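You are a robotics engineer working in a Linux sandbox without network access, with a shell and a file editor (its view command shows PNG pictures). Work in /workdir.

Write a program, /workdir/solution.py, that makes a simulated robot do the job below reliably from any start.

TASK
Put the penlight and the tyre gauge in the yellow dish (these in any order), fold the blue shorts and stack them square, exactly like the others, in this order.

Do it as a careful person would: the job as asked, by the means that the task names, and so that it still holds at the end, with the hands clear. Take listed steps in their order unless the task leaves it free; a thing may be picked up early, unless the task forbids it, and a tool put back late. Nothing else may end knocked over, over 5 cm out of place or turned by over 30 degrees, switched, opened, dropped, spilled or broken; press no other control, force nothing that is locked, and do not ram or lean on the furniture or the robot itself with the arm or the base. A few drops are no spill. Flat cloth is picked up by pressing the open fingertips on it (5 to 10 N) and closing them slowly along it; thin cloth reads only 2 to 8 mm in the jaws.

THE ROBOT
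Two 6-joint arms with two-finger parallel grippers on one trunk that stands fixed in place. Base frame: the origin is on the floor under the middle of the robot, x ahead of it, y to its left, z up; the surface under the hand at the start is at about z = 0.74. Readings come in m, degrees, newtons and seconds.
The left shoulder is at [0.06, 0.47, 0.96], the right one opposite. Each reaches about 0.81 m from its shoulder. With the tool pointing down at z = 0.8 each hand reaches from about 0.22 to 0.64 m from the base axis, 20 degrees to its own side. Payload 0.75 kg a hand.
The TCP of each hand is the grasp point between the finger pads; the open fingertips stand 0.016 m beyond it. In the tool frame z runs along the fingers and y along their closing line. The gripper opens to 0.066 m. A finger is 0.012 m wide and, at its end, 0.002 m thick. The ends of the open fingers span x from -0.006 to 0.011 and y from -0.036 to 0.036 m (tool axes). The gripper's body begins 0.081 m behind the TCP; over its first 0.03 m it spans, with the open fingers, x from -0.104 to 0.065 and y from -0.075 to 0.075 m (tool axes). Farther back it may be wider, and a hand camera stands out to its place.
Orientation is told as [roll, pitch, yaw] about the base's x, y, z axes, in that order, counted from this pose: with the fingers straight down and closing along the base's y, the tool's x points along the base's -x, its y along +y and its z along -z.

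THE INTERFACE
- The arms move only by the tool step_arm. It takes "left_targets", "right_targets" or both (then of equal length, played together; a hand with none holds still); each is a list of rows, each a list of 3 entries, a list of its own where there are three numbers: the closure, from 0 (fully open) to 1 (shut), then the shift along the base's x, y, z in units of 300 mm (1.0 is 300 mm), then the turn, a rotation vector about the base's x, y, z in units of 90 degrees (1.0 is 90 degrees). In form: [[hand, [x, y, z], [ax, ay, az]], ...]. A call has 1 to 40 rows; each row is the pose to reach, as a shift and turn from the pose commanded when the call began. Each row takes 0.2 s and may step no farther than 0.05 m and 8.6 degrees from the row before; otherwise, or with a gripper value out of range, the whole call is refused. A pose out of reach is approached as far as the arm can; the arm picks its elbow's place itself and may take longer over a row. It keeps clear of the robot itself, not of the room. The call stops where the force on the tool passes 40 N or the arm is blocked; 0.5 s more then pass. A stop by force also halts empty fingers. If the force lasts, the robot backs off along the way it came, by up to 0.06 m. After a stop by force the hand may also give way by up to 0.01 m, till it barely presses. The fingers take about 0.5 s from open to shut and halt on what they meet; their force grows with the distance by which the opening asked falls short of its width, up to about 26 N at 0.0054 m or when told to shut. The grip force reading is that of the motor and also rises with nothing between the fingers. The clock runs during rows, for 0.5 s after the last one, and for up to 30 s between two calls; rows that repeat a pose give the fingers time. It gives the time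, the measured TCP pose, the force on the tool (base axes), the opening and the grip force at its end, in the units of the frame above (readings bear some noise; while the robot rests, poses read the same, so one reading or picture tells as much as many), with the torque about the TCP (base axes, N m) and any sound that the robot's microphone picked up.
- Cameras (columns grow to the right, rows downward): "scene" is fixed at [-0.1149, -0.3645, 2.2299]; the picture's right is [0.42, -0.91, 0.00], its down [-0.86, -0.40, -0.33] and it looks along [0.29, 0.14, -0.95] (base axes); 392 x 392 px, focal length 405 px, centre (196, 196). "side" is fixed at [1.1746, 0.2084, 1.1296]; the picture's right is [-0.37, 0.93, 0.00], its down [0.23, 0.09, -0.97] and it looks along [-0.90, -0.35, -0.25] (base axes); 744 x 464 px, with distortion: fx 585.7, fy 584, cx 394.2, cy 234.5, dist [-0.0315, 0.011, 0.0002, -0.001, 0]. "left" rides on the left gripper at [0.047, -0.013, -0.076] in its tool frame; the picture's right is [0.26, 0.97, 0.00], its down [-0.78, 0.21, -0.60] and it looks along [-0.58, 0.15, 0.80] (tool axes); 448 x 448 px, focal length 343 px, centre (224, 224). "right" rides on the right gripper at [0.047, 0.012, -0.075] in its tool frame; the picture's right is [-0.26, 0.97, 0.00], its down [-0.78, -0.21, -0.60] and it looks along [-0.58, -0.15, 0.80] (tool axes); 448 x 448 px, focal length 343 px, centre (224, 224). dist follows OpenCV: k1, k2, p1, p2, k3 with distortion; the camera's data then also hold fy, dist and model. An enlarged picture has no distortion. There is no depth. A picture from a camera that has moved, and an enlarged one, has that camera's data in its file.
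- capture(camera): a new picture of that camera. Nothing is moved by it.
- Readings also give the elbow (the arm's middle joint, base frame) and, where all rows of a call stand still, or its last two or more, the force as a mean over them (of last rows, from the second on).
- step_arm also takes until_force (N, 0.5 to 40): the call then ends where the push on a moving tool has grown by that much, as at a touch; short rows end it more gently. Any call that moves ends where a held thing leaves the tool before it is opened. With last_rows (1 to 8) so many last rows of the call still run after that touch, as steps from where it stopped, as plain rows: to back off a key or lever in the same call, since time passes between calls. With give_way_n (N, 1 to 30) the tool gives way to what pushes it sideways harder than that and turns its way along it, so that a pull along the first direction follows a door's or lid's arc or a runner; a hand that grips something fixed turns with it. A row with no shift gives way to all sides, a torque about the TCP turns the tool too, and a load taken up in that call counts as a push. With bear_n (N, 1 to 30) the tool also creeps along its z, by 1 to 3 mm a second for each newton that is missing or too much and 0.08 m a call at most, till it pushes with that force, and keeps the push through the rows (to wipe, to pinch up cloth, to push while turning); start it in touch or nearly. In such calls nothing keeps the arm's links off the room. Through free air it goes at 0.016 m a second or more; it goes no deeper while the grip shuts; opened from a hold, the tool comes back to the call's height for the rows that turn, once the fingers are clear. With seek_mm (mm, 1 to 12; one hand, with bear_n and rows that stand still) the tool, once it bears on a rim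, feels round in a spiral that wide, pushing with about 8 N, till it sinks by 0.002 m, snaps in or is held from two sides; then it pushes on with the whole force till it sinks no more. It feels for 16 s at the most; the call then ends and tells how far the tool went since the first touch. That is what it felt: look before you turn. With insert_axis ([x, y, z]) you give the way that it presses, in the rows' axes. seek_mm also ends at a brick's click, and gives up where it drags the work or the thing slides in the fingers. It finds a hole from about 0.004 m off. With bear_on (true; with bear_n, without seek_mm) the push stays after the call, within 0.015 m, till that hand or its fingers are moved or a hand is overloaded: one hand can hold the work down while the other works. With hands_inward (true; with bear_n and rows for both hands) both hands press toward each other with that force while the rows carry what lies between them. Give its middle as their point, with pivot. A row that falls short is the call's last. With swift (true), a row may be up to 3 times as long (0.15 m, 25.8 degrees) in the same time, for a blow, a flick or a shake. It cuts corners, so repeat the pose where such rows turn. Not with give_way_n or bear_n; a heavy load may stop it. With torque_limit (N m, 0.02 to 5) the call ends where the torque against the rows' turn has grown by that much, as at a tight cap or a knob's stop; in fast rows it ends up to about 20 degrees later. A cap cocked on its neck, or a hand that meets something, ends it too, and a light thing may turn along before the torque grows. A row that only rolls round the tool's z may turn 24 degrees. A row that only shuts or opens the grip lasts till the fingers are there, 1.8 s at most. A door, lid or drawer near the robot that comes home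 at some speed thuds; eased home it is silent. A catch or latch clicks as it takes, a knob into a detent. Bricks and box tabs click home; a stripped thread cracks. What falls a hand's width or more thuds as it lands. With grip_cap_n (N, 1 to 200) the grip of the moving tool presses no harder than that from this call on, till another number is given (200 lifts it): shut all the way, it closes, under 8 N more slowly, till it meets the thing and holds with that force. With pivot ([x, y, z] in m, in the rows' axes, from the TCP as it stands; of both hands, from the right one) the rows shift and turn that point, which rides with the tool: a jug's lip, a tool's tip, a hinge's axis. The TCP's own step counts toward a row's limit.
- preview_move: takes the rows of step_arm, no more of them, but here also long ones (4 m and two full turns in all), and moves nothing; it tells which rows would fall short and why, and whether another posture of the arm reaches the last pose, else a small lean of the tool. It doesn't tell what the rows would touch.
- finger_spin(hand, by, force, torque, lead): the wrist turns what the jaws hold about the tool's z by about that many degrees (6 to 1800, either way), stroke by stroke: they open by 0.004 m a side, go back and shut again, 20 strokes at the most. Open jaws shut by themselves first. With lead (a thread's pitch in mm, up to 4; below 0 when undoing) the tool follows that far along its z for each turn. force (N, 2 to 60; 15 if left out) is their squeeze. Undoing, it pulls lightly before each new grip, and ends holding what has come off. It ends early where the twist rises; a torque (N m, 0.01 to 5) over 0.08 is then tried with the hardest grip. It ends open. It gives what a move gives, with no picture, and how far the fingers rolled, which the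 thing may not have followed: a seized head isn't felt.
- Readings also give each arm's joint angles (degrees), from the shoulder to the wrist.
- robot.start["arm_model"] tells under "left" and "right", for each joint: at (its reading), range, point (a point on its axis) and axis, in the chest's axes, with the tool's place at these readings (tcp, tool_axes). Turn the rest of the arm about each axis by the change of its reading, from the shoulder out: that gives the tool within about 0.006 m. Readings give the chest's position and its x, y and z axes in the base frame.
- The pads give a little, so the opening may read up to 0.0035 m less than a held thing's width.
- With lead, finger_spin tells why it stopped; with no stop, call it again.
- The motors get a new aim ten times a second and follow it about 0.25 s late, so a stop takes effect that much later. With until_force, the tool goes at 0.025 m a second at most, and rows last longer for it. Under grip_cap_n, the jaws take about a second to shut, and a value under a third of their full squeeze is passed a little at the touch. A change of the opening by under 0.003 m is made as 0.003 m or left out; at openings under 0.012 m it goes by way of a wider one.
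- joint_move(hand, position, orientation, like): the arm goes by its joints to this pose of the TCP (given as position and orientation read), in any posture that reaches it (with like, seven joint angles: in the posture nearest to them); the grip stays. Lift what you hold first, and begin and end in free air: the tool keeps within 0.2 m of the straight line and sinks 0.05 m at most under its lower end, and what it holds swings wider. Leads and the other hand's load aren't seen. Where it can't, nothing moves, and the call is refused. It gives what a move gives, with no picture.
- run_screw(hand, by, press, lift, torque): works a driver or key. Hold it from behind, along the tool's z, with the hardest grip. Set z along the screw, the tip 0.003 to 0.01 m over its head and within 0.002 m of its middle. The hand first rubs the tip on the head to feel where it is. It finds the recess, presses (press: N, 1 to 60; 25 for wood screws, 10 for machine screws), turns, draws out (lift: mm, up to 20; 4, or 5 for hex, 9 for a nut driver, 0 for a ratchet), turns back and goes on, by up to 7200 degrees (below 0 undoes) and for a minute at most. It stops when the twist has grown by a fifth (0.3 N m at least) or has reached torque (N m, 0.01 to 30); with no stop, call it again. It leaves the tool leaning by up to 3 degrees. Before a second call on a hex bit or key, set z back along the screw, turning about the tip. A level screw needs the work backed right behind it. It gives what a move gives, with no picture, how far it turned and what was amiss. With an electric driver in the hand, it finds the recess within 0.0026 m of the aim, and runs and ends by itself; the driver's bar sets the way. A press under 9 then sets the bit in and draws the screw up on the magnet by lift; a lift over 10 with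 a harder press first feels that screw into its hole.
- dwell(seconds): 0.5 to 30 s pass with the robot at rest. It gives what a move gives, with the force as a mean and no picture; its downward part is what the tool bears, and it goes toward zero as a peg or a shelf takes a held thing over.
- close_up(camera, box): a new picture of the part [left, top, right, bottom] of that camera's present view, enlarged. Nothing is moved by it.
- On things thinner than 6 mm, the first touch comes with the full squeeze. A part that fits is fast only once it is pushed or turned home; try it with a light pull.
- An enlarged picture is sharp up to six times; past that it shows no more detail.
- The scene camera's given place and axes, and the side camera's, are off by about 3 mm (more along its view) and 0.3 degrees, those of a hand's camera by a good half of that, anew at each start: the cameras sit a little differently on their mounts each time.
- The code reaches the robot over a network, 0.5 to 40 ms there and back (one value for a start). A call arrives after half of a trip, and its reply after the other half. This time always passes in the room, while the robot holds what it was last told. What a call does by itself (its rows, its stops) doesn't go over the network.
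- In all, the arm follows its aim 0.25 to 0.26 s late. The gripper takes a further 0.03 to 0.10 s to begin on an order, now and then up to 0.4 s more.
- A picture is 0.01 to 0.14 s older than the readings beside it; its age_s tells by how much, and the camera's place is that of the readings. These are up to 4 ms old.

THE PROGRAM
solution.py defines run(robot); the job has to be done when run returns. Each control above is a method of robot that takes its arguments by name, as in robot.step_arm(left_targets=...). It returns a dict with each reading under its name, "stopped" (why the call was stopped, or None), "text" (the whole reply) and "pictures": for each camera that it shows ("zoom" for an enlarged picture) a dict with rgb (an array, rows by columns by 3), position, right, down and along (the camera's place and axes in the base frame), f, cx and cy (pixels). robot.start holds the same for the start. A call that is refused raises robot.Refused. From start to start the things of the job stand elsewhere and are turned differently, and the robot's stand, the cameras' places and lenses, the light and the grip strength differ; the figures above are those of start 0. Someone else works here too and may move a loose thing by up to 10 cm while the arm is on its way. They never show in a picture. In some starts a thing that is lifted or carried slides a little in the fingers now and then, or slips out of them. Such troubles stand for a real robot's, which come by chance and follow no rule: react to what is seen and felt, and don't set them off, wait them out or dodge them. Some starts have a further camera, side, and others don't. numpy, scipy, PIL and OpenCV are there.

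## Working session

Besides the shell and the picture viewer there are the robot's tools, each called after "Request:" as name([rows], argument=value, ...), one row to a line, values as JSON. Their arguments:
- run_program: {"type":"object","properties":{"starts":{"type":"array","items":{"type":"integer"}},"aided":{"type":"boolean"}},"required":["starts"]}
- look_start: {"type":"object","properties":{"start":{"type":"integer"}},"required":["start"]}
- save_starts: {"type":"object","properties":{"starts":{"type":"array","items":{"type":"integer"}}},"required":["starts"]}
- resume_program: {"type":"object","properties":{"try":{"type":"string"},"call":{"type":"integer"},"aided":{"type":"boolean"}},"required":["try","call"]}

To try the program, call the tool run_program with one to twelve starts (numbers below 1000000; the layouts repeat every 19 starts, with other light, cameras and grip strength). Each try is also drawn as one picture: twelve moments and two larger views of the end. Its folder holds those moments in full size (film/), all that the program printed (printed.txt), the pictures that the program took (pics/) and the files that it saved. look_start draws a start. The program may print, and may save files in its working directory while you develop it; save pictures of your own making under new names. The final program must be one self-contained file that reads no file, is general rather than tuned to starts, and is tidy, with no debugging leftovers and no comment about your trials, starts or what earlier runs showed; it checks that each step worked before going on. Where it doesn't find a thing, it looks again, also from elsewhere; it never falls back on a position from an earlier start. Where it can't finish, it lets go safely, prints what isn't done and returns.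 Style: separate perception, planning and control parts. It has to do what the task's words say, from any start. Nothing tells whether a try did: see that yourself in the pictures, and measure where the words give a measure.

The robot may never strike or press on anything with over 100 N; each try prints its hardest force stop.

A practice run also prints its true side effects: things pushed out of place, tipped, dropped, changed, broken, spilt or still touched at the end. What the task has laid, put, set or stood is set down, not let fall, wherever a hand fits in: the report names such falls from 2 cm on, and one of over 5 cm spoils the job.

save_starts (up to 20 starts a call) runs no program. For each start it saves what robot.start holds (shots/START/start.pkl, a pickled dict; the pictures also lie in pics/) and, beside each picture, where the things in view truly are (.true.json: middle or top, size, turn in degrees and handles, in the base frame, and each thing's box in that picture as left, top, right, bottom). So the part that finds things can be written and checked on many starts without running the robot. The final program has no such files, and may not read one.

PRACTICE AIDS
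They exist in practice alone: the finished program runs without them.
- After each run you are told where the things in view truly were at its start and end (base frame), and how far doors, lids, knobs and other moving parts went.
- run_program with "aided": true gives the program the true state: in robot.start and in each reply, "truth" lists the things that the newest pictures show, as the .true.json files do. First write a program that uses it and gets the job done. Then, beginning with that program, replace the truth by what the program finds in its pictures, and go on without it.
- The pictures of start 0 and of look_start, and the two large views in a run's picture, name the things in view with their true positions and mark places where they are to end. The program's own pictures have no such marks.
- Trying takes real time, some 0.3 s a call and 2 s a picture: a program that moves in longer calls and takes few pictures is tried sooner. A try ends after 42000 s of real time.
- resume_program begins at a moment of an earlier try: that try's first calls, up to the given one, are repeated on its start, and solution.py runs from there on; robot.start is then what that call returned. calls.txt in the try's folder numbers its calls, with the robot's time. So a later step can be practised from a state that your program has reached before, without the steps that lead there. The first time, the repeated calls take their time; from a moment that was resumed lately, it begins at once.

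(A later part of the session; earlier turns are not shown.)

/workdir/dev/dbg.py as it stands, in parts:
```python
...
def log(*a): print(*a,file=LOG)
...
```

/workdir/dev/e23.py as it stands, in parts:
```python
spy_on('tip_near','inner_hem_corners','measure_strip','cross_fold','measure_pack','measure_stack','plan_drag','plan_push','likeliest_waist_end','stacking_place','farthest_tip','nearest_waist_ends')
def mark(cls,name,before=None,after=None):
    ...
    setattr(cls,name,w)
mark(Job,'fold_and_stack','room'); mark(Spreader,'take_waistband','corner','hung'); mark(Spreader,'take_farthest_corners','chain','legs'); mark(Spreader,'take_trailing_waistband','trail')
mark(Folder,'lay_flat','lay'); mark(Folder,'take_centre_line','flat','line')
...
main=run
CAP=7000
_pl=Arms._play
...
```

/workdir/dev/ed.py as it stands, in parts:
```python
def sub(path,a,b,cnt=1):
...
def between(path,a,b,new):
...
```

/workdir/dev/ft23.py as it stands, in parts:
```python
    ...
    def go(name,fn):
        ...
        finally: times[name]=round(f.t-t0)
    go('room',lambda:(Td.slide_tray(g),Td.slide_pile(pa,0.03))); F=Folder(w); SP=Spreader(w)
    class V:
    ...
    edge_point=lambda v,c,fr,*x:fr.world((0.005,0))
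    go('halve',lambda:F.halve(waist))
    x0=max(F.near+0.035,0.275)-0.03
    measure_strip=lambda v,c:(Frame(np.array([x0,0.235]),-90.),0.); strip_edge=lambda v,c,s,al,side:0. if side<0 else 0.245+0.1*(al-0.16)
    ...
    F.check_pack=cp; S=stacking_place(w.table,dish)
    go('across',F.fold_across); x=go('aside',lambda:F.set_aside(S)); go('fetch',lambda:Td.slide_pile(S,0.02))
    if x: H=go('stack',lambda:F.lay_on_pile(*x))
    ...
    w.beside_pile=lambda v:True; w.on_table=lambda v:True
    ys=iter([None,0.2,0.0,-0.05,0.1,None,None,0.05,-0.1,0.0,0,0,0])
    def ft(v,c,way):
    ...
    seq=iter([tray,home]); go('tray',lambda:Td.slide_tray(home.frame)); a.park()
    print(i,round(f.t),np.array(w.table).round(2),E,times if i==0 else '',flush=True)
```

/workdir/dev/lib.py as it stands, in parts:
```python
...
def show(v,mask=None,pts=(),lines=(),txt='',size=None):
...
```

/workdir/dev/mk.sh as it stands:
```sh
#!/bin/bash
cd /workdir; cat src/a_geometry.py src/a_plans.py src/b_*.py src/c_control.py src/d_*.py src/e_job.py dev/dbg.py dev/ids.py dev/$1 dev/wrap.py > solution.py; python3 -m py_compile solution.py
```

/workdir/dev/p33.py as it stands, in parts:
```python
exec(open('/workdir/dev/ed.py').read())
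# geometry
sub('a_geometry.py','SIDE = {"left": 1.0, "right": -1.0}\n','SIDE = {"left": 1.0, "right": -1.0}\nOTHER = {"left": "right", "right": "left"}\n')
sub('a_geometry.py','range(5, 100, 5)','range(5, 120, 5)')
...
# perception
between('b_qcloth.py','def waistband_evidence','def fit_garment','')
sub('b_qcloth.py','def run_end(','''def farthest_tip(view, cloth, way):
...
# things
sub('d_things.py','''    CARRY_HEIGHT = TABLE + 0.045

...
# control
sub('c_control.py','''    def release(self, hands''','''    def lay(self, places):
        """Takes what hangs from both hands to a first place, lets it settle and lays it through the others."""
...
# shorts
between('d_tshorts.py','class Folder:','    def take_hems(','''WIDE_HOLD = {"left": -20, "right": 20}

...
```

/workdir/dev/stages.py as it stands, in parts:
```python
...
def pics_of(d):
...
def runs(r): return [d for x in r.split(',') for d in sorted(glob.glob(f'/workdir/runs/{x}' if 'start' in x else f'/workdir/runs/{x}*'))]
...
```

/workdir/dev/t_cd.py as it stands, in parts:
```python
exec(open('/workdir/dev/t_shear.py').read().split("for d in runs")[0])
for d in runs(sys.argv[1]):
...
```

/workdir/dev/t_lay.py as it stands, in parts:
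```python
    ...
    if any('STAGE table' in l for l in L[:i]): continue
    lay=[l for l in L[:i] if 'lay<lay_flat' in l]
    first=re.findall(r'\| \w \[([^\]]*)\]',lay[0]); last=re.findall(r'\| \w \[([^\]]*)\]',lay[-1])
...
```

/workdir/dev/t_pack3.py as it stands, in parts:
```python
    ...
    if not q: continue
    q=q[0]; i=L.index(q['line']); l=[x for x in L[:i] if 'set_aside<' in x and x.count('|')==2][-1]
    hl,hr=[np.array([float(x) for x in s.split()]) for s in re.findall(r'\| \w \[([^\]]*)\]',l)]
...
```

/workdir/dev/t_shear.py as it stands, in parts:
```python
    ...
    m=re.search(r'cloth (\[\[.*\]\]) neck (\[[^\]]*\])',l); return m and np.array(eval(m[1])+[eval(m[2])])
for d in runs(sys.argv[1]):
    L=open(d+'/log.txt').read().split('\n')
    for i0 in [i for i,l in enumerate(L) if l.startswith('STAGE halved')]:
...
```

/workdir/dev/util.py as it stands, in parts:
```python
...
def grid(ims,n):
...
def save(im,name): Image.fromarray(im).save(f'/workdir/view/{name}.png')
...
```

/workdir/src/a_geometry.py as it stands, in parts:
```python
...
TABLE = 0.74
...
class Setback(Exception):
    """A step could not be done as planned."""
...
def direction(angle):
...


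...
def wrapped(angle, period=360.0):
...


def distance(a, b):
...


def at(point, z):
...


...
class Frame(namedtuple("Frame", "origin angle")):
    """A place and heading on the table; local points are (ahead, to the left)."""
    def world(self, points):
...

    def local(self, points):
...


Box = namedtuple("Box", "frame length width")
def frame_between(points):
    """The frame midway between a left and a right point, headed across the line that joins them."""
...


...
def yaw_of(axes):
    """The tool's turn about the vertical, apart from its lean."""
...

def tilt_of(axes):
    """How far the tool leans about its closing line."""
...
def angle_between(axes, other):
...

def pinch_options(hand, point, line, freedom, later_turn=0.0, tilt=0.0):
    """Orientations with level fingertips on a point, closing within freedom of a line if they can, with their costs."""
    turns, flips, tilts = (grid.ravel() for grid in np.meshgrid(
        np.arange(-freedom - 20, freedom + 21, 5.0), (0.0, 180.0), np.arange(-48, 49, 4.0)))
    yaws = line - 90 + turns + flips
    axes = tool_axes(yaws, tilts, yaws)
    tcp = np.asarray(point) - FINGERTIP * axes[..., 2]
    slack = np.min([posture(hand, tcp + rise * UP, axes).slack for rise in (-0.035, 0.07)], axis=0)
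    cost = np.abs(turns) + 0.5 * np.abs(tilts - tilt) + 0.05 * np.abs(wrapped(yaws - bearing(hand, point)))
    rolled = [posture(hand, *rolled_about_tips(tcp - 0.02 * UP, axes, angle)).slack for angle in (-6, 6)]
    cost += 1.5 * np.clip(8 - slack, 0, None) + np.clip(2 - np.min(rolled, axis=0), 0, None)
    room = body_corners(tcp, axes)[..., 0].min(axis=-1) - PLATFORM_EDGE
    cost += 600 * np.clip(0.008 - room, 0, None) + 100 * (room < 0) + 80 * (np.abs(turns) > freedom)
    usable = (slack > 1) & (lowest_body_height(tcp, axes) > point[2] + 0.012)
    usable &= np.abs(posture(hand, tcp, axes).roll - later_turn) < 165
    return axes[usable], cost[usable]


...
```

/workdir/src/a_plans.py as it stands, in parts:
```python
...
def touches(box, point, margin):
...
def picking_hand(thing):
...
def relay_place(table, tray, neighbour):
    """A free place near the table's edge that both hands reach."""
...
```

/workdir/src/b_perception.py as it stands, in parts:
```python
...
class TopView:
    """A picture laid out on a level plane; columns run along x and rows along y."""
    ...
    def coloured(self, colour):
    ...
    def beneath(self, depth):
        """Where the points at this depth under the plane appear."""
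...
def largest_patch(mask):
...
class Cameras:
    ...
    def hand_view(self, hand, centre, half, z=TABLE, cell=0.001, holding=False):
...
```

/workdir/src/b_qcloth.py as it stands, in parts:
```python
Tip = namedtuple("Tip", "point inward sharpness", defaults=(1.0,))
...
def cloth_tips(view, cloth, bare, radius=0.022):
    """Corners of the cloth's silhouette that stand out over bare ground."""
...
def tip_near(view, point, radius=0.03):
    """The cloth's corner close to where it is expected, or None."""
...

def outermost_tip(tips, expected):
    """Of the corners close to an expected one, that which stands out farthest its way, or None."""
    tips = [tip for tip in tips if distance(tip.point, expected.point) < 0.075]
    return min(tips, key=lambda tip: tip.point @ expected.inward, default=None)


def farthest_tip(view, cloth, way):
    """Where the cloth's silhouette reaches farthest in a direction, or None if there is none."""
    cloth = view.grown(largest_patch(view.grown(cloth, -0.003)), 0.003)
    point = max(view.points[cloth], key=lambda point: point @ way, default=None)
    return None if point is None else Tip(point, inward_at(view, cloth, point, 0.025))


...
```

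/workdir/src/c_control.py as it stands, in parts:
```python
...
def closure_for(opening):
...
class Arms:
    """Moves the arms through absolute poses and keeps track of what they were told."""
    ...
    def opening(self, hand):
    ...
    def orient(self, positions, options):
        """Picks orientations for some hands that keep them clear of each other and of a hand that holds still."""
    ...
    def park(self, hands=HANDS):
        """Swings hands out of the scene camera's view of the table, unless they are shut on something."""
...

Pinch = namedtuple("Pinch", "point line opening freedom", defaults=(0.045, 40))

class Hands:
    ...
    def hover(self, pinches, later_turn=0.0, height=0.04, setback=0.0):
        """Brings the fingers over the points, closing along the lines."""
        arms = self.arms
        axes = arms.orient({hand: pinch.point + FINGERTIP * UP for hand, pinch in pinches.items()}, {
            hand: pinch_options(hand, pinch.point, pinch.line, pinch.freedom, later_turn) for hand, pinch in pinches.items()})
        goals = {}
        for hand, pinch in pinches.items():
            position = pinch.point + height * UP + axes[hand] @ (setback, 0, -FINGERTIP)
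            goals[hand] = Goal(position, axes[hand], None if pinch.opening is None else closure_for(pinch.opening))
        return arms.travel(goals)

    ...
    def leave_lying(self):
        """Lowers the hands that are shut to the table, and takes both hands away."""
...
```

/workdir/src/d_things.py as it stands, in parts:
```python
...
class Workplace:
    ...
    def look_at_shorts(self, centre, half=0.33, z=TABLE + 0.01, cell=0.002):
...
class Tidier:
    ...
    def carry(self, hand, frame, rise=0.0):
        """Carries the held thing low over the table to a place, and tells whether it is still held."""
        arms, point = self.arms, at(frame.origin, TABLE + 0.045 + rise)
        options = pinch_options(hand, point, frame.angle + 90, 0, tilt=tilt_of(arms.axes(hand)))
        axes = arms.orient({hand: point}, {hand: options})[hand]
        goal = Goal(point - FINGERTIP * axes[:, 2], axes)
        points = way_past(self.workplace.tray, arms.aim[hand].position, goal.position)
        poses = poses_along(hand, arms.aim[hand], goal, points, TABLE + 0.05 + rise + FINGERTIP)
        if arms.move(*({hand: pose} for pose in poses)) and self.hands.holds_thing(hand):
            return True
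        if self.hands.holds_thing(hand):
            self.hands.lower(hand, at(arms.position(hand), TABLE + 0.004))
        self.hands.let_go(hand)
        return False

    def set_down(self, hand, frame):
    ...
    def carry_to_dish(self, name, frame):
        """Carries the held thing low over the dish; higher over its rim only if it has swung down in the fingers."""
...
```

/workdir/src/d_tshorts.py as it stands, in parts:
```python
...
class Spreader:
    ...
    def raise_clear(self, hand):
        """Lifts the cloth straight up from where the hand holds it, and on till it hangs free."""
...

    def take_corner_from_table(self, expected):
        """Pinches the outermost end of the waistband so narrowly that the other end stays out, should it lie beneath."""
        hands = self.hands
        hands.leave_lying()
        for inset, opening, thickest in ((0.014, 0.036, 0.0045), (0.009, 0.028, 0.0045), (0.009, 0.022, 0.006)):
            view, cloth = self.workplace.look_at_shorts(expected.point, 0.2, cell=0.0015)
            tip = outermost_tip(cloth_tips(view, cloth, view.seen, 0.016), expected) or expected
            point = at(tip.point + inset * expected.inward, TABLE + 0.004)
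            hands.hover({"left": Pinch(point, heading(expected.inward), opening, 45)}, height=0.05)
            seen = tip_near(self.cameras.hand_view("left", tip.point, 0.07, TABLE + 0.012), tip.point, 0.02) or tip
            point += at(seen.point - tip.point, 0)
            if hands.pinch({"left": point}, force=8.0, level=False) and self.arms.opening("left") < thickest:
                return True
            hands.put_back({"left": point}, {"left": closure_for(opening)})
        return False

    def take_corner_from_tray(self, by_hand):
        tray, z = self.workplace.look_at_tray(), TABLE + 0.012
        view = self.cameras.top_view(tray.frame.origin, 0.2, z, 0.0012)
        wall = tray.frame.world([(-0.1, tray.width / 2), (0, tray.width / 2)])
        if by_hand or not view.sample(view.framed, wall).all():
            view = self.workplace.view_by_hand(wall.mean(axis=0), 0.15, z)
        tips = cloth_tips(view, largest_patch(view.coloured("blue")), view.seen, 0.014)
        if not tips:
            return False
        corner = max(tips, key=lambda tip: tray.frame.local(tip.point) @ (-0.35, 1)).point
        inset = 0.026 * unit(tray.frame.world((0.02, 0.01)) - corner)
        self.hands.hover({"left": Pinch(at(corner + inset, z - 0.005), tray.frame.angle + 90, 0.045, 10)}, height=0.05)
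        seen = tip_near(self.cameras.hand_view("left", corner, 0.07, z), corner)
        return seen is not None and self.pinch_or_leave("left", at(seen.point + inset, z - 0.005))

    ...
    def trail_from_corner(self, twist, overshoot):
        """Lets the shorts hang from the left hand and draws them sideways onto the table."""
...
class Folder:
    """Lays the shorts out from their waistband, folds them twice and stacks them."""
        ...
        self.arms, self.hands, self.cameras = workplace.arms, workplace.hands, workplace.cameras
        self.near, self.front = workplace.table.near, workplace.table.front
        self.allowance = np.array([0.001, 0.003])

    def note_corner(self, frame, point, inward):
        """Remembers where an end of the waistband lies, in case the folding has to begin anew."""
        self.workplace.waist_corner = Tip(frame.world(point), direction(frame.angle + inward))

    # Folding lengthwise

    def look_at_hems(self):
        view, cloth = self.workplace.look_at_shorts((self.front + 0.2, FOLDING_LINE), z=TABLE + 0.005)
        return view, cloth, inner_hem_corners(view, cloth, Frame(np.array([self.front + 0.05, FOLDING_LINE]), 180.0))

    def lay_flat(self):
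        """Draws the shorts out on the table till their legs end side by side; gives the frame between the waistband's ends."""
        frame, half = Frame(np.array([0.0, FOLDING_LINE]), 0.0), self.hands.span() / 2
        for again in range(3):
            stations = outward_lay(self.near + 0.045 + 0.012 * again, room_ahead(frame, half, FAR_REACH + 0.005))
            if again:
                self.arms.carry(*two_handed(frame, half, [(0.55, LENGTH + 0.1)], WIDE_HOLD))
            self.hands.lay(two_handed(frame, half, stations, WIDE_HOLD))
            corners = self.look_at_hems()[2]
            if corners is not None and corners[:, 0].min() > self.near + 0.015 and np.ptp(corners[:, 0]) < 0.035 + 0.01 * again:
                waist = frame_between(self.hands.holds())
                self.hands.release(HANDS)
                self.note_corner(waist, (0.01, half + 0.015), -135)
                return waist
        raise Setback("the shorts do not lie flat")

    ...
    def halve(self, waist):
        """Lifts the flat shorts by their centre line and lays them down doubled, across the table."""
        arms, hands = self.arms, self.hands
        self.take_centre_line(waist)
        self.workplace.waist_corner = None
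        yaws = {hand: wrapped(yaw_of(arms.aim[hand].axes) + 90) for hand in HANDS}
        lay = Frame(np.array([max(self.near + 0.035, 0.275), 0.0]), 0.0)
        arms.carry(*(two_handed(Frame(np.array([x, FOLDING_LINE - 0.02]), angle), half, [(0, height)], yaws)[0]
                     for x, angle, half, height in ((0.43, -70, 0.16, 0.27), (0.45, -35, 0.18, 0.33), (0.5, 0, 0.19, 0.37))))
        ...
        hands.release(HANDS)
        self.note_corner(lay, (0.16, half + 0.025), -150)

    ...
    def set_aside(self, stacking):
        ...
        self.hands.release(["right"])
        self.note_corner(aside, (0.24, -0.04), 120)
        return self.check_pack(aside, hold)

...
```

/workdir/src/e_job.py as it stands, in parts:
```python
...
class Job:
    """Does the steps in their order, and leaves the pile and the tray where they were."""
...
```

```bash
cd /workdir && cat dev/ids.py && cat > /tmp/ed3.py <<'EOF'
exec(open('/workdir/dev/ed.py').read())
sub('d_things.py','''        options = pinch_options(hand, point, frame.angle + 90, 0, tilt=tilt_of(arms.axes(hand)))
        axes = arms.orient({hand: point}, {hand: options})[hand]
''','''        axes, cost = pinch_options(hand, point, frame.angle + 90, 0, tilt=tilt_of(arms.axes(hand)))
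        axes = arms.orient({hand: point}, {hand: (axes, cost + 0.06 * angle_between(axes, arms.axes(hand)))})[hand]
''')
sub('a_geometry.py','def pinch_options(hand, point, line, freedom, later_turn=0.0, tilt=0.0):','def pinch_options(hand, point, line, freedom, later_turn=0.0, tilt=0.0, flips=(0.0, 180.0)):')
sub('a_geometry.py','''    turns, flips, tilts = (grid.ravel() for grid in np.meshgrid(
        np.arange(-freedom - 20, freedom + 21, 5.0), (0.0, 180.0), np.arange(-48, 49, 4.0)))''','''    turns, flips, tilts = (grid.ravel() for grid in np.meshgrid(
        np.arange(-freedom - 20, freedom + 21, 5.0), flips, np.arange(-48, 49, 4.0)))''')
sub('c_control.py','Pinch = namedtuple("Pinch", "point line opening freedom", defaults=(0.045, 40))','Pinch = namedtuple("Pinch", "point line opening freedom flips", defaults=((0.0, 180.0),))')
sub('c_control.py','''            hand: pinch_options(hand, pinch.point, pinch.line, pinch.freedom, later_turn) for hand, pinch in pinches.items()})''','''            hand: pinch_options(hand, pinch.point, pinch.line, pinch.freedom, later_turn, flips=pinch.flips)
            for hand, pinch in pinches.items()})''')
sub('c_control.py','None if pinch.opening is None else closure_for(pinch.opening))','closure_for(pinch.opening))')
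between('d_tshorts.py','    def take_corner_from_table(','    def take_corner_from_tray(','''    def take_corner_from_table(self, expected):
        """Pinches the outermost end of the waistband so narrowly that the other end stays out, should it lie beneath."""
        hands, inset = self.hands, 0.017
        hands.leave_lying()
        for thickest in (0.0046, 0.0046, 0.007):
            view, cloth = self.workplace.look_at_shorts(expected.origin, 0.2, cell=0.0015)
            tip = outermost_tip(cloth_tips(view, cloth, view.seen, 0.016), expected)
            if tip is None:
                break
            point = at(tip.point + inset * tip.inward, TABLE + 0.004)
            hands.hover({"left": Pinch(point, expected.angle + 90, 0.02 + inset, 40, (0.0,))}, height=0.05)
            seen = tip_near(self.cameras.hand_view("left", tip.point, 0.07, TABLE + 0.012), tip.point, 0.02) or tip
            point += at(seen.point - tip.point, 0) / 2
            caught = hands.pinch({"left": point}, level=False)
            if caught and self.arms.opening("left") < thickest:
                return True
            inset += -0.006 if caught else 0.007
            hands.leave_lying()
        return False

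''')
between('b_qcloth.py','def outermost_tip(','def farthest_tip(','''def outermost_tip(tips, expected):
    """Of the corners close to a frame's origin, that which lies farthest back, or None."""
    return min((tip for tip in tips if distance(tip.point, expected.origin) < 0.12), default=None,
               key=lambda tip: expected.local(tip.point)[0] + 3 * max(distance(tip.point, expected.origin) - 0.05, 0))


''')
between('d_tshorts.py','    def note_corner(','    # Folding lengthwise','''    def note_corner(self, frame, point, way):
        """Remembers where an end of the waistband lies and which way it runs, in case the folding has to begin anew."""
        self.workplace.waist_corner = Frame(frame.world(point), frame.angle + way)

''')
sub('d_tshorts.py','(0.01, half + 0.015), -135)','(0.01, half + 0.015), -90)')
sub('d_tshorts.py','(0.16, half + 0.025), -150)','(0.16, half + 0.025), 180)')
sub('d_tshorts.py','(0.24, -0.04), 120)','(0.24, -0.04), 90)')
EOF
python3 /tmp/ed3.py; grep -n "Pinch(" src/*.py | cut -c1-170
cat > dev/t_hint.py <<'EOF'
exec(open('/workdir/dev/t_shear.py').read().split("for d in runs")[0])
ims=[]
for d in runs(sys.argv[1]):
    P=pics_of(d); L=open(d+'/log.txt').read().split('\n')
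    for st,key,pt,way in (('flat','lay<lay_flat',(0.01,0.015),-90),('halved','lay<halve',(0.16,0.025),180),('packed','set_aside<',(0.24,None),90)):
        if st not in sys.argv[2]: continue
        q=[x for x in P if x['stage']==st and x['cam']=='zoom']
        if not q: continue
        q=q[0]; i=L.index(q['line']); l=[x for x in L[:i] if key in x and x.count('|')==2][-1]
        h={'left':hand(l,'l')['p']-hand(l,'l')['e']/1000,'right':hand(l,'r')['p']-hand(l,'r')['e']/1000}; fr=frame_between(h); half=distance(*h.values())/2
        e=Frame(fr.world((pt[0],half+pt[1] if pt[1] else -0.04)),fr.angle+way)
        v=TopView(pic(q['file']),e.origin,0.13,TABLE+0.01,0.0015); cl=largest_patch(v.coloured('blue')); tips=cloth_tips(v,cl,v.seen,0.016); t=outermost_tip(tips,e)
        c=[c for c in map(cloth,L[:i+1]) if c is not None][-1]
        print(d[-3:],st,'tip',None if t is None else np.rint(e.local(t.point)*1000),'C',np.rint(e.local(c[2])*1000),'D',np.rint(e.local(c[3])*1000))
        ims.append(show(v,pts=[t and t.point,e.origin,c[2:4,:2],t and t.point+0.017*t.inward],txt=d[-3:]+st,size=240))
save(grid(ims,8),'a')
EOF
python3 dev/t_hint.py 032,033 flat,halved,packed
```

```text
IDS={405.3: 0, 307.9: 1, 344.2: 2, 273.0: 3, 291.2: 4, 346.9: 5, 303.9: 6, 283.8: 7, 267.1: 8, 300.0: 9, 302.7: 10, 312.3: 11, 274.3: 12, 330.0: 13, 273.8: 14, 272.1: 15, 279.9: 16, 412.6: 17, 278.9: 18}
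src/d_things.py:153:            self.hands.hover({hand: Pinch(at(frame.origin, ground), frame.angle + 90, 0.052, 45)}, height=0.06, setback=0.025)
src/d_things.py:224:            hands.hover({"left": Pinch(wall, tray.frame.angle + line, 0.036 + 0.007 * attempt, 0)}, height=0.06)
src/d_tshorts.py:57:        self.hands.hover({hand: Pinch(point, 0.0, 0.045, 90)}, height=0.08)
src/d_tshorts.py:82:            self.hands.hover({hand: Pinch(point, heading(tip.inward) + 35 * SIDE[hand], 0.045, 40)}, height=0.05)
src/d_tshorts.py:113:            hands.hover({"left": Pinch(point, expected.angle + 90, 0.02 + inset, 40, (0.0,))}, height=0.05)
src/d_tshorts.py:134:        self.hands.hover({"left": Pinch(at(corner + inset, z - 0.005), tray.frame.angle + 90, 0.045, 10)}, height=0.05)
src/d_tshorts.py:283:            hands.hover({"right": Pinch(at(middle + (0.018, 0), TABLE + 0.004), 90 + skew, FULL_OPENING, 10)}, 90, height=0.06)
src/d_tshorts.py:320:        self.hands.hover({"left": Pinch(point, waist.angle + 90, 0.045, 20)}, 90, height=0.06)
src/d_tshorts.py:361:        self.hands.hover({hand: Pinch(points[hand], line, FULL_OPENING, 60) for hand in HANDS}, -90, height=0.05)
src/d_tshorts.py:409:        hands.hover({"right": Pinch(point, pack.frame.angle, 0.056, 35)}, height=0.05)
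src/d_tshorts.py:441:        self.hands.hover({hand: Pinch(points[hand], line, 0.056, 35) for hand in HANDS}, height=0.05)
133 flat tip [ -8. -32.] C [ 58. -37.] D [197.   2.]
134 flat tip [ 16. -25.] C [361.   3.] D [ 31. -20.]
134 halved tip [-13.   4.] C [-20.   8.] D [43.  8.]
134 packed tip [-22.  42.] C [-8.  3.] D [35.  7.]
135 flat tip [ 37. -19.] C [324.  -3.] D [ 45. -55.]
137 flat tip [ 24. -26.] C [345.  -9.] D [ 38. -37.]
138 flat tip [ 13. -20.] C [364.  19.] D [ 21. -20.]
138 halved tip [-21.  13.] C [-24.  14.] D [33. 14.]
138 packed tip [-27.  -4.] C [-31.   2.] D [17. -2.]
140 flat tip [  3. -31.] C [345.   6.] D [ 17. -28.]
140 halved tip [16. 10.] C [36. 37.] D [26. 11.]
140 packed tip [17. -3.] C [47. 37.] D [25.  0.]
141 flat tip [ 25. -23.] C [350.   3.] D [ 43. -13.]
141 halved tip [ 1. -4.] C [ 0. -3.] D [97. 23.]
142 flat tip [ 31. -19.] C [369.  -7.] D [ 31. -28.]
142 halved tip [-11.   6.] C [-11.   9.] D [16.  7.]
142 packed tip [-26.  -7.] C [-26.   4.] D [-19.  -3.]
144 flat tip [ -2. -20.] C [323. -13.] D [ -6. -27.]
144 halved tip [-1. 14.] C [29.  4.] D [ 5. 15.]
144 packed tip [-21.  16.] C [23. 17.] D [-22.  12.]
145 flat tip [ 26. -10.] C [364.   9.] D [37. -6.]
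145 halved tip [-13.  11.] C [-13.  12.] D [28.  9.]
145 packed tip [-38.  24.] C [-21.   4.] D [ 5. -5.]
146 flat tip [ 10. -28.] C [ 90. -80.] D [322. -56.]
152 flat tip [ 16. -25.] C [340.   2.] D [ 44. -35.]
152 halved tip [-13.  21.] C [-8. 16.] D [42. 10.]
152 packed tip [-16.  16.] C [-16.  19.] D [13. 18.]
154 flat tip [  6. -41.] C [349.  11.] D [ 19. -25.]
154 halved tip [-70.  85.] C [-24.  52.] D [ 4. 65.]
154 packed tip [-40.  16.] C [-35.  19.] D [-1. 52.]
155 flat tip [  4. -23.] C [340.   5.] D [ 20. -16.]
155 halved tip [ 12. -17.] C [13. -6.] D [-3.  7.]
155 packed tip [-55.  15.] C [-5. 12.] D [-48.  11.]
156 flat tip [ 13. -26.] C [341.   7.] D [ 27. -25.]
156 halved tip [-11.  31.] C [-14.  24.] D [48. -3.]
156 packed tip [-29.  56.] C [-14.  49.] D [46. 20.]
159 flat tip [ 16. -25.] C [343.  -4.] D [ 47. -34.]
160 flat tip [ 15. -37.] C [359.  -8.] D [ 36. -32.]
160 halved tip [-4.  1.] C [-9.  6.] D [16.  3.]
160 packed tip [-29.  38.] C [ 9. 33.] D [-26.  28.]
162 flat tip [  6. -29.] C [324.  -4.] D [ 16. -30.]
162 halved tip [-5. 28.] C [-7. 19.] D [42.  9.]
162 packed tip [ 6. 28.] C [10. 23.] D [64. 18.]
165 flat tip [ 16. -21.] C [337.  -9.] D [ 35. -19.]
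166 flat tip [ 10. -28.] C [354.  -3.] D [23. -9.]
166 halved tip [-8.  6.] C [-7.  8.] D [21.  2.]
167 flat tip [  8. -28.] C [356.   8.] D [ 19. -17.]
167 halved tip [-14.  17.] C [-20.  13.] D [55.  5.]
167 packed tip [-16.  19.] C [-16.  13.] D [52. 15.]
168 flat tip [ 18. -14.] C [354. -12.] D [ 22. -25.]
168 halved tip [-14.  23.] C [ 4. 21.] D [17.  9.]
168 packed tip [ 17. -16.] C [37. 22.] D [30. -4.]
170 flat tip [  3. -17.] C [340.  -6.] D [ 17. -18.]
170 halved tip [-20.   2.] C [-14.   9.] D [27.  5.]
170 packed tip [-1. -3.] C [0. 9.] D [32.  4.]
```

View /workdir/view/a.png

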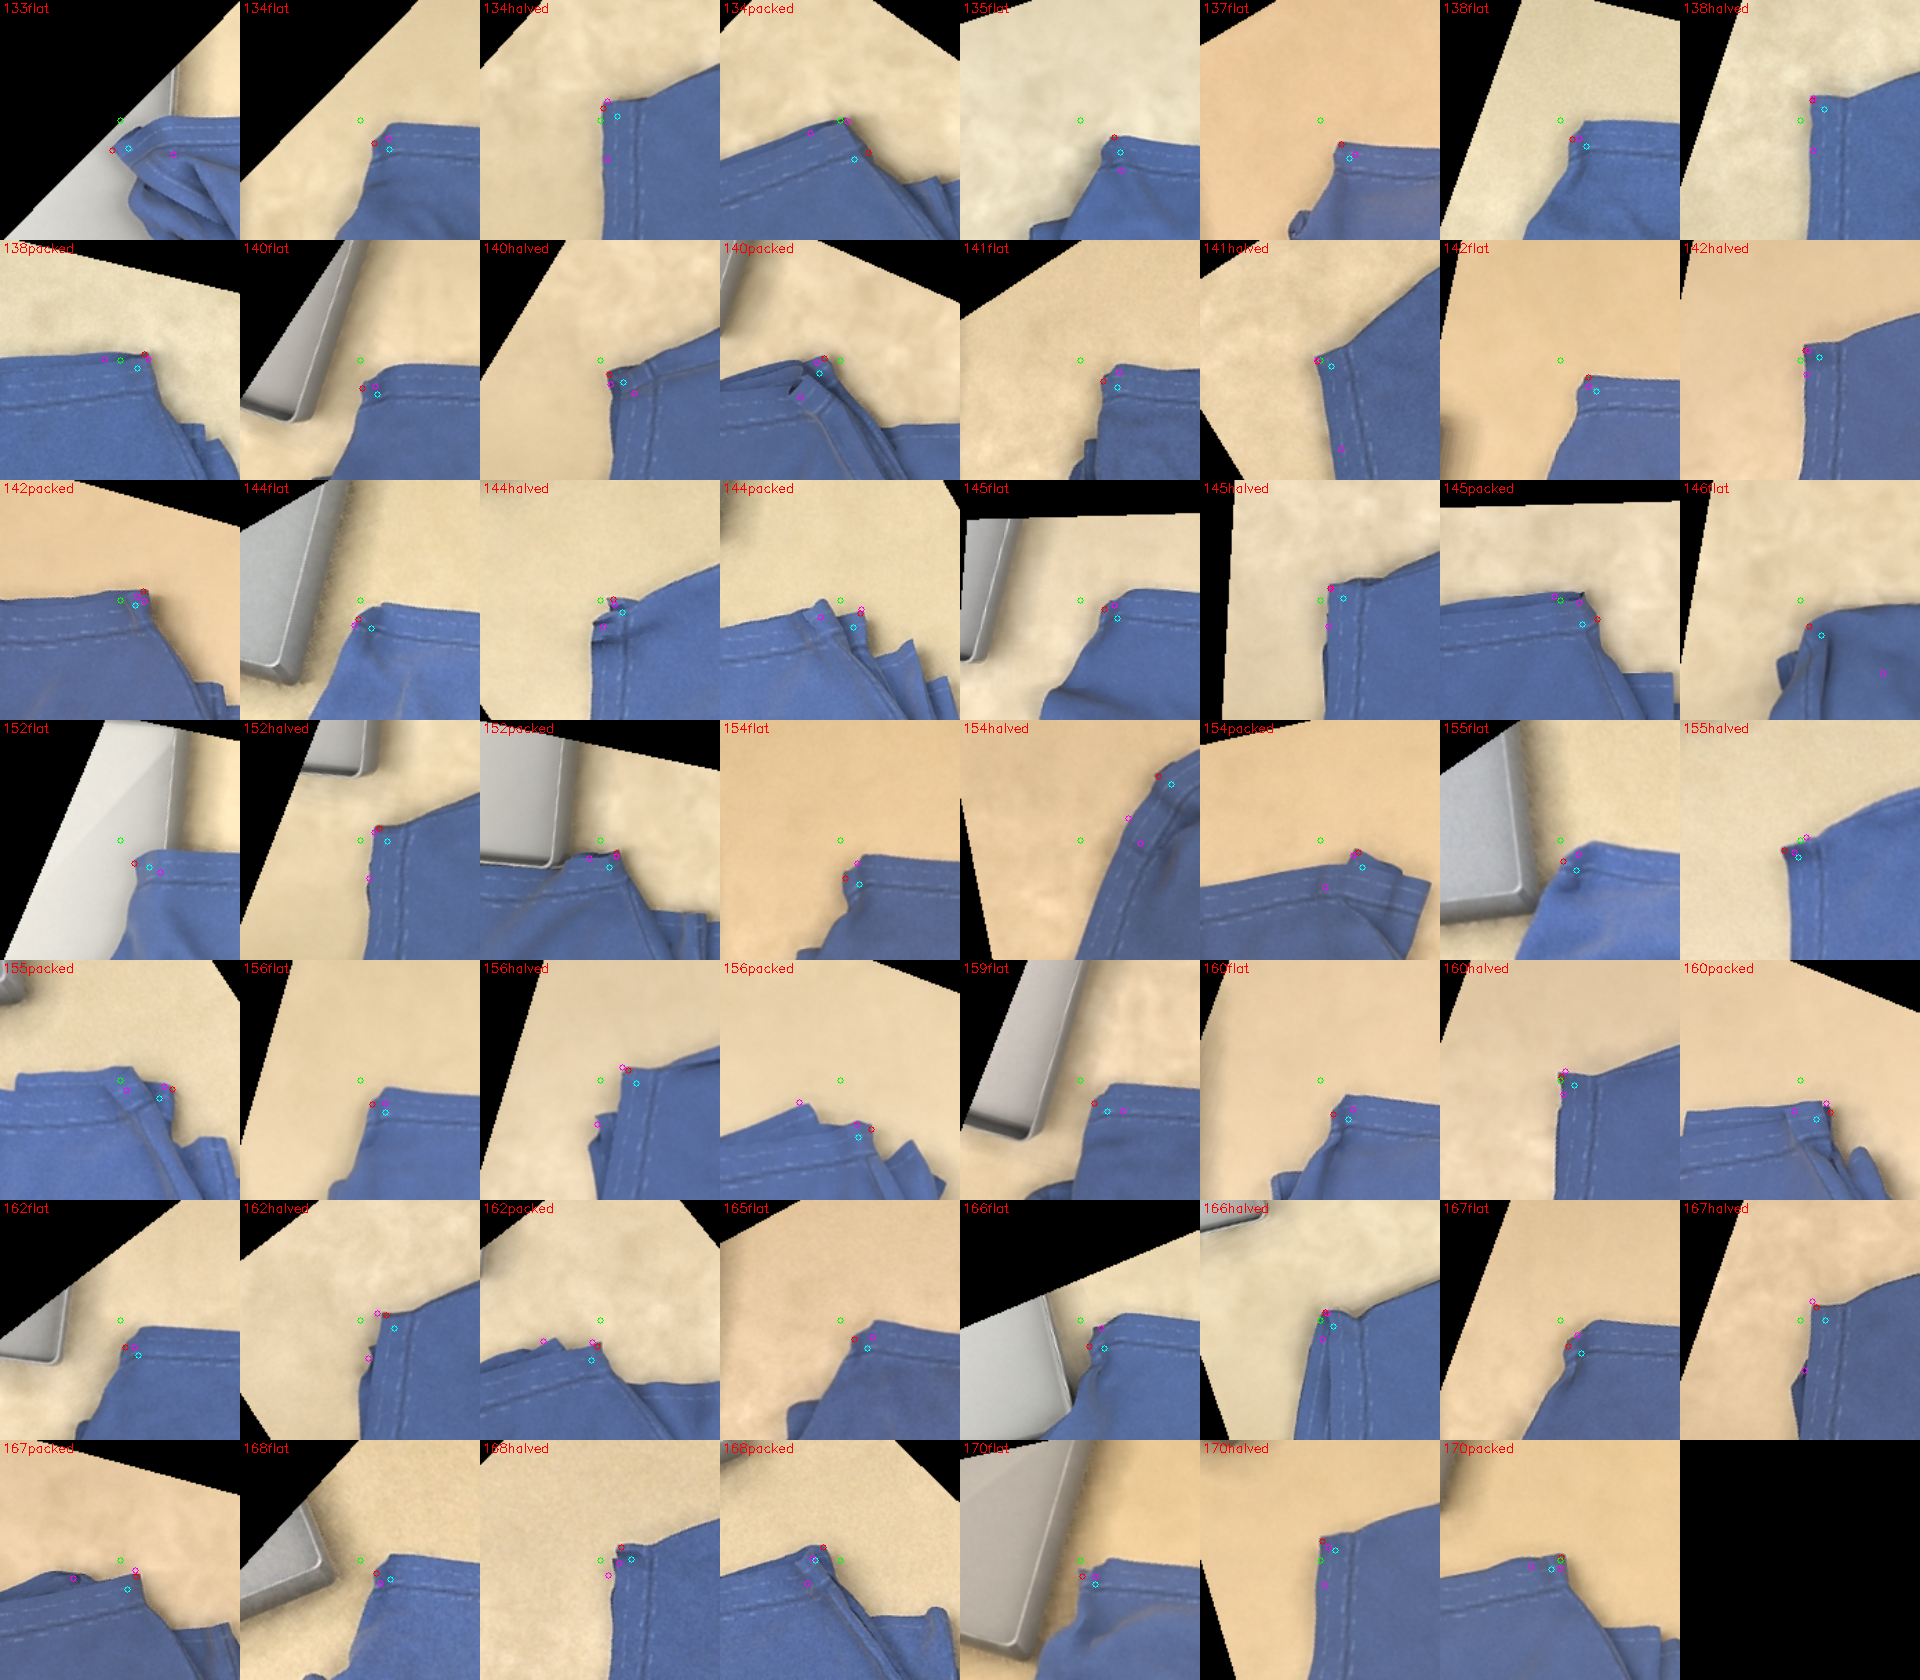

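```bash
cd /workdir && cat > /tmp/ed4.py <<'EOF'
exec(open('/workdir/dev/ed.py').read())
sub('d_tshorts.py','(0.01, half + 0.015), -90)','(-0.015, half), -90)')
sub('d_tshorts.py','(0.16, half + 0.025), 180)','(0.17, half + 0.013), 180)')
sub('d_tshorts.py','(0.24, -0.04), 90)','(0.225, -0.058), 90)')
between('b_qcloth.py','def outermost_tip(','def farthest_tip(','''def outermost_tip(tips, expected):
    """Of the corners close to a frame's origin, a sharp one that lies farthest back, or None."""
    def cost(tip):
        return expected.local(tip.point)[0] + 3 * max(distance(tip.point, expected.origin) - 0.045, 0) - 0.15 * tip.sharpness

    return min((tip for tip in tips if distance(tip.point, expected.origin) < 0.12), key=cost, default=None)


''')
sub('d_tshorts.py','''            if tip is None:
                break
            point = at(tip.point + inset''','''            if tip is None or touches(self.workplace.tray, tip.point, 0.01):
                break
            point = at(tip.point + inset''')
EOF
python3 /tmp/ed4.py
python3 - <<'EOF'
s=open('/workdir/dev/e23.py').read()
s=s.replace("'measure_stack'","'measure_overhang','outermost_tip','likeness'")
s=s.replace("mark(Spreader,'take_farthest_corners'","mark(Spreader,'take_corner_from_table','retake','retaken'); mark(Spreader,'take_farthest_corners'")
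s=s[:s.index('CAP=7000')]+'''CAP=8200
_pl=Arms._play
def pl(s,*a):
    if time.time()-T0>CAP: raise KeyError('dev cap')
    return _pl(s,*a)
Arms._play=pl
_stack=Job.stack
def stack(s,x):
    _stack(s,x); log('STAGE square')
Job.stack=stack
'''
open('/workdir/dev/e24base.py','w').write(s)
s+='''import os
_m=re.search(r'start(\\d+)',os.getcwd()); FORCE=[]
_init=Job.__init__
def init(s,robot):
    _init(s,robot); lay=round(s.workplace.table.near*1000+s.pile_home.origin[1]*1000)
    d=next((t for t in robot.start.get('truth') or [] if t['name']=='yellow dish inside'),None); key=d and (round(d['top'][0],2),round(d['top'][1],2))
    FORCE.extend({(0.27,-0.42):['flat','strip'],(0.32,-0.57):['strip','flat'],(0.37,-0.52):['pack','strip']}.get(key,['pack'])); log('FORCE',key,FORCE)
Job.__init__=init
def forced(cls,name,tag):
    f=getattr(cls,name)
    def w(s,*a,**k):
        v=f(s,*a,**k)
        if FORCE and FORCE[0]==tag: FORCE.pop(0); raise Setback('forced '+tag)
        return v
    setattr(cls,name,w)
forced(Folder,'take_centre_line','flat'); forced(Folder,'halve','strip')
_cp=Folder.check_pack
def cp(s,*a):
    if FORCE and FORCE[0]=='pack':
        FORCE.pop(0); _cp(s,*a); raise Setback('forced pack')
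    return _cp(s,*a)
Folder.check_pack=cp
'''
open('/workdir/dev/e24.py','w').write(s)
t=open('/workdir/dev/ft23.py').read()
t=t.replace("""    go('halve',lambda:F.halve(waist))
""","""    def retake(tag):
        e=w.waist_corner; keep=dict(a.aim),dict(f.c),dict(f.r),a.readings
        class VV: seen=None
        def las3(*x,**k): a.park(); return VV(),None
        w.look_at_shorts=las3; globals()['cloth_tips']=lambda *x:[Tip(e.origin,direction(e.angle+(-45 if tag=='flat' else 45)))]; globals()['tip_near']=lambda v,p,r=0:Tip(p,None,1)
        def fn():
            ok=SP.take_corner_from_table(e); y=yaw_of(a.aim['left'].axes); times[tag+'yaw']=round(wrapped(y-e.angle)); assert ok or touches(w.tray,e.origin,.01)
            if ok: SP.raise_clear('left'); SP.trail_from_corner(15,0.075)
        go('retake '+tag,fn); a.aim,f.c,f.r,a.readings=keep; w.look_at_shorts=las; w.waist_corner=e
    retake('flat')
    go('halve',lambda:F.halve(waist)); retake('strip')
""")
t=t.replace("go('fetch',","retake('pack'); go('fetch',")
t=t.replace("    go('room',","""    def things():
        nb=Box(Frame(np.array([.5,.3]),0),.07,.02); rel=relay_place(w.table,home,nb); w.cameras.held_patch=lambda *x:np.random.rand(9,9)>.5*(i%2)
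        hh=w.hands.holds_thing; w.hands.holds_thing=lambda h:True
        w.hands.hover({'left':Pinch(at((.35,.3),TABLE),30,.052,45)}); Td.set_down('left',rel); a.park(); w.hands.hover({'right':Pinch(at(rel.origin,TABLE),rel.angle+90,.052,45)})
        assert picking_hand(Box(rel,.07,.02))=='right'; assert Td.carry_to_dish('penlight',dish.frame); times['relay']=rel.origin.round(2); w.hands.holds_thing=hh; a.park()
    go('things',things)
    go('room',""")
t=t.replace("times if i==0 else ''","{k:v for k,v in times.items() if 'yaw' in k or k=='relay'}")
t=t.replace("ys=iter([None,0.2,0.0,-0.05,0.1,None,None,0.05,-0.1,0.0,0,0,0])","ys=iter([None,0.2,None,None,None,0.0,-0.05,0.1,None,None,0.05,-0.1,0.0,0,0,0])")
open('/workdir/dev/ft24.py','w').write(t)
EOF
dev/mk.sh e24.py && time python3 dev/ft24.py; grep -B1 BAD /tmp/fk/log.txt | head -20
```

```text
0 836 [ 0.24  0.47 -0.93  0.26] [] {'relay': array([ 0.33, -0.02]), 'flatyaw': 134, 'stripyaw': 0, 'packyaw': 0}
1 884 [ 0.19  0.82 -0.6   0.26] [] {'relay': array([ 0.28, -0.02]), 'flatyaw': 20, 'stripyaw': 0, 'packyaw': 0}
2 874 [ 0.33  0.77 -0.56  0.36] [] {'relay': array([ 0.42, -0.02]), 'flatyaw': 20, 'stripyaw': 0, 'packyaw': 0}
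3 881 [ 0.18  0.6  -0.82  0.26] [] {'relay': array([ 0.28, -0.02]), 'flatyaw': 20, 'stripyaw': 0, 'packyaw': 0}
4 874 [ 0.28  0.71 -0.72  0.31] [] {'relay': array([ 0.37, -0.02]), 'flatyaw': 20, 'stripyaw': 0, 'packyaw': 0}
5 885 [ 0.18  0.72 -0.68  0.26] [] {'relay': array([ 0.28, -0.02]), 'flatyaw': 20, 'stripyaw': 0, 'packyaw': 0}
6 882 [ 0.19  0.59 -0.82  0.26] [] {'relay': array([ 0.28, -0.02]), 'flatyaw': 20, 'stripyaw': 0, 'packyaw': 0}
7 880 [ 0.28  0.62 -0.82  0.31] [] {'relay': array([ 0.37, -0.02]), 'flatyaw': 20, 'stripyaw': 0, 'packyaw': 0}
8 888 [ 0.34  0.76 -0.66  0.36] [] {'relay': array([ 0.43, -0.02]), 'flatyaw': 20, 'stripyaw': 0, 'packyaw': 5}
9 886 [ 0.18  0.7  -0.72  0.26] [] {'relay': array([ 0.28, -0.02]), 'flatyaw': 20, 'stripyaw': 0, 'packyaw': 0}
10 884 [ 0.26  0.61 -0.83  0.29] [] {'relay': array([ 0.35, -0.02]), 'flatyaw': 20, 'stripyaw': 0, 'packyaw': 0}
11 881 [ 0.18  0.55 -0.86  0.26] [] {'relay': array([ 0.28, -0.02]), 'flatyaw': 20, 'stripyaw': 0, 'packyaw': 0}
12 895 [ 0.23  0.66 -0.77  0.26] [] {'relay': array([ 0.32, -0.02]), 'flatyaw': 20, 'stripyaw': 0, 'packyaw': 0}
13 885 [ 0.33  0.76 -0.66  0.35] [] {'relay': array([ 0.42, -0.02]), 'flatyaw': 20, 'stripyaw': 0, 'packyaw': 0}
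14 837 [ 0.23  0.56 -0.86  0.26] [] {'relay': array([ 0.32, -0.02]), 'flatyaw': 134, 'stripyaw': 0, 'packyaw': 0}
15 872 [ 0.28  0.72 -0.71  0.31] [] {'relay': array([ 0.37, -0.02]), 'flatyaw': 20, 'stripyaw': 0, 'packyaw': 0}
16 882 [ 0.25  0.66 -0.77  0.27] [] {'relay': array([ 0.34, -0.02]), 'flatyaw': 20, 'stripyaw': 0, 'packyaw': 0}
17 885 [ 0.23  0.56 -0.81  0.26] [] {'relay': array([ 0.32, -0.02]), 'flatyaw': 20, 'stripyaw': 0, 'packyaw': 0}
18 834 [ 0.18  0.5  -0.92  0.26] [] {'relay': array([ 0.28, -0.02]), 'flatyaw': 134, 'stripyaw': 0, 'packyaw': 0}
#376 [813.8 rt32] stretch<take_farthest_corners | l [0.478 0.25  1.16 ] e[0 0 0] F[  0 -10  12] o0.005 g25 y-20 t5 | r [ 0.478 -0.25   1.16 ] e[0 0 0] F[ 0 10 12] o0.005 g25 y20 t5
    >> BAD {'left': -1, 'right': -2}
--
#382 [828.2 rt96] stretch<take_farthest_corners | l [0.482 0.25  1.16 ] e[0 0 0] F[  0 -10  12] o0.005 g25 y-20 t5 | r [ 0.482 -0.25   1.16 ] e[0 0 0] F[ 0 10 12] o0.005 g25 y20 t5
    >> BAD {'left': -2, 'right': -3}
#383 [830.7 rt96] hand_over<take_farthest_corners | l [0.452 0.14  1.015] e[0 0 0] F[  0 -10  12] o0.005 g25 y-40 t0 | r [ 0.452 -0.09   1.34 ] e[0 0 0] F[ 0 10 12] o0.005 g25 y44 t80
    >> BAD {'right': 0}
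real	3m18.898s
user	3m13.108s
sys	0m3.868s
```

```bash
cd /workdir && dev/mk.sh e24.py && rm -rf dev/src_034 && cp -r src dev/src_034
```

```text
(no output)
```

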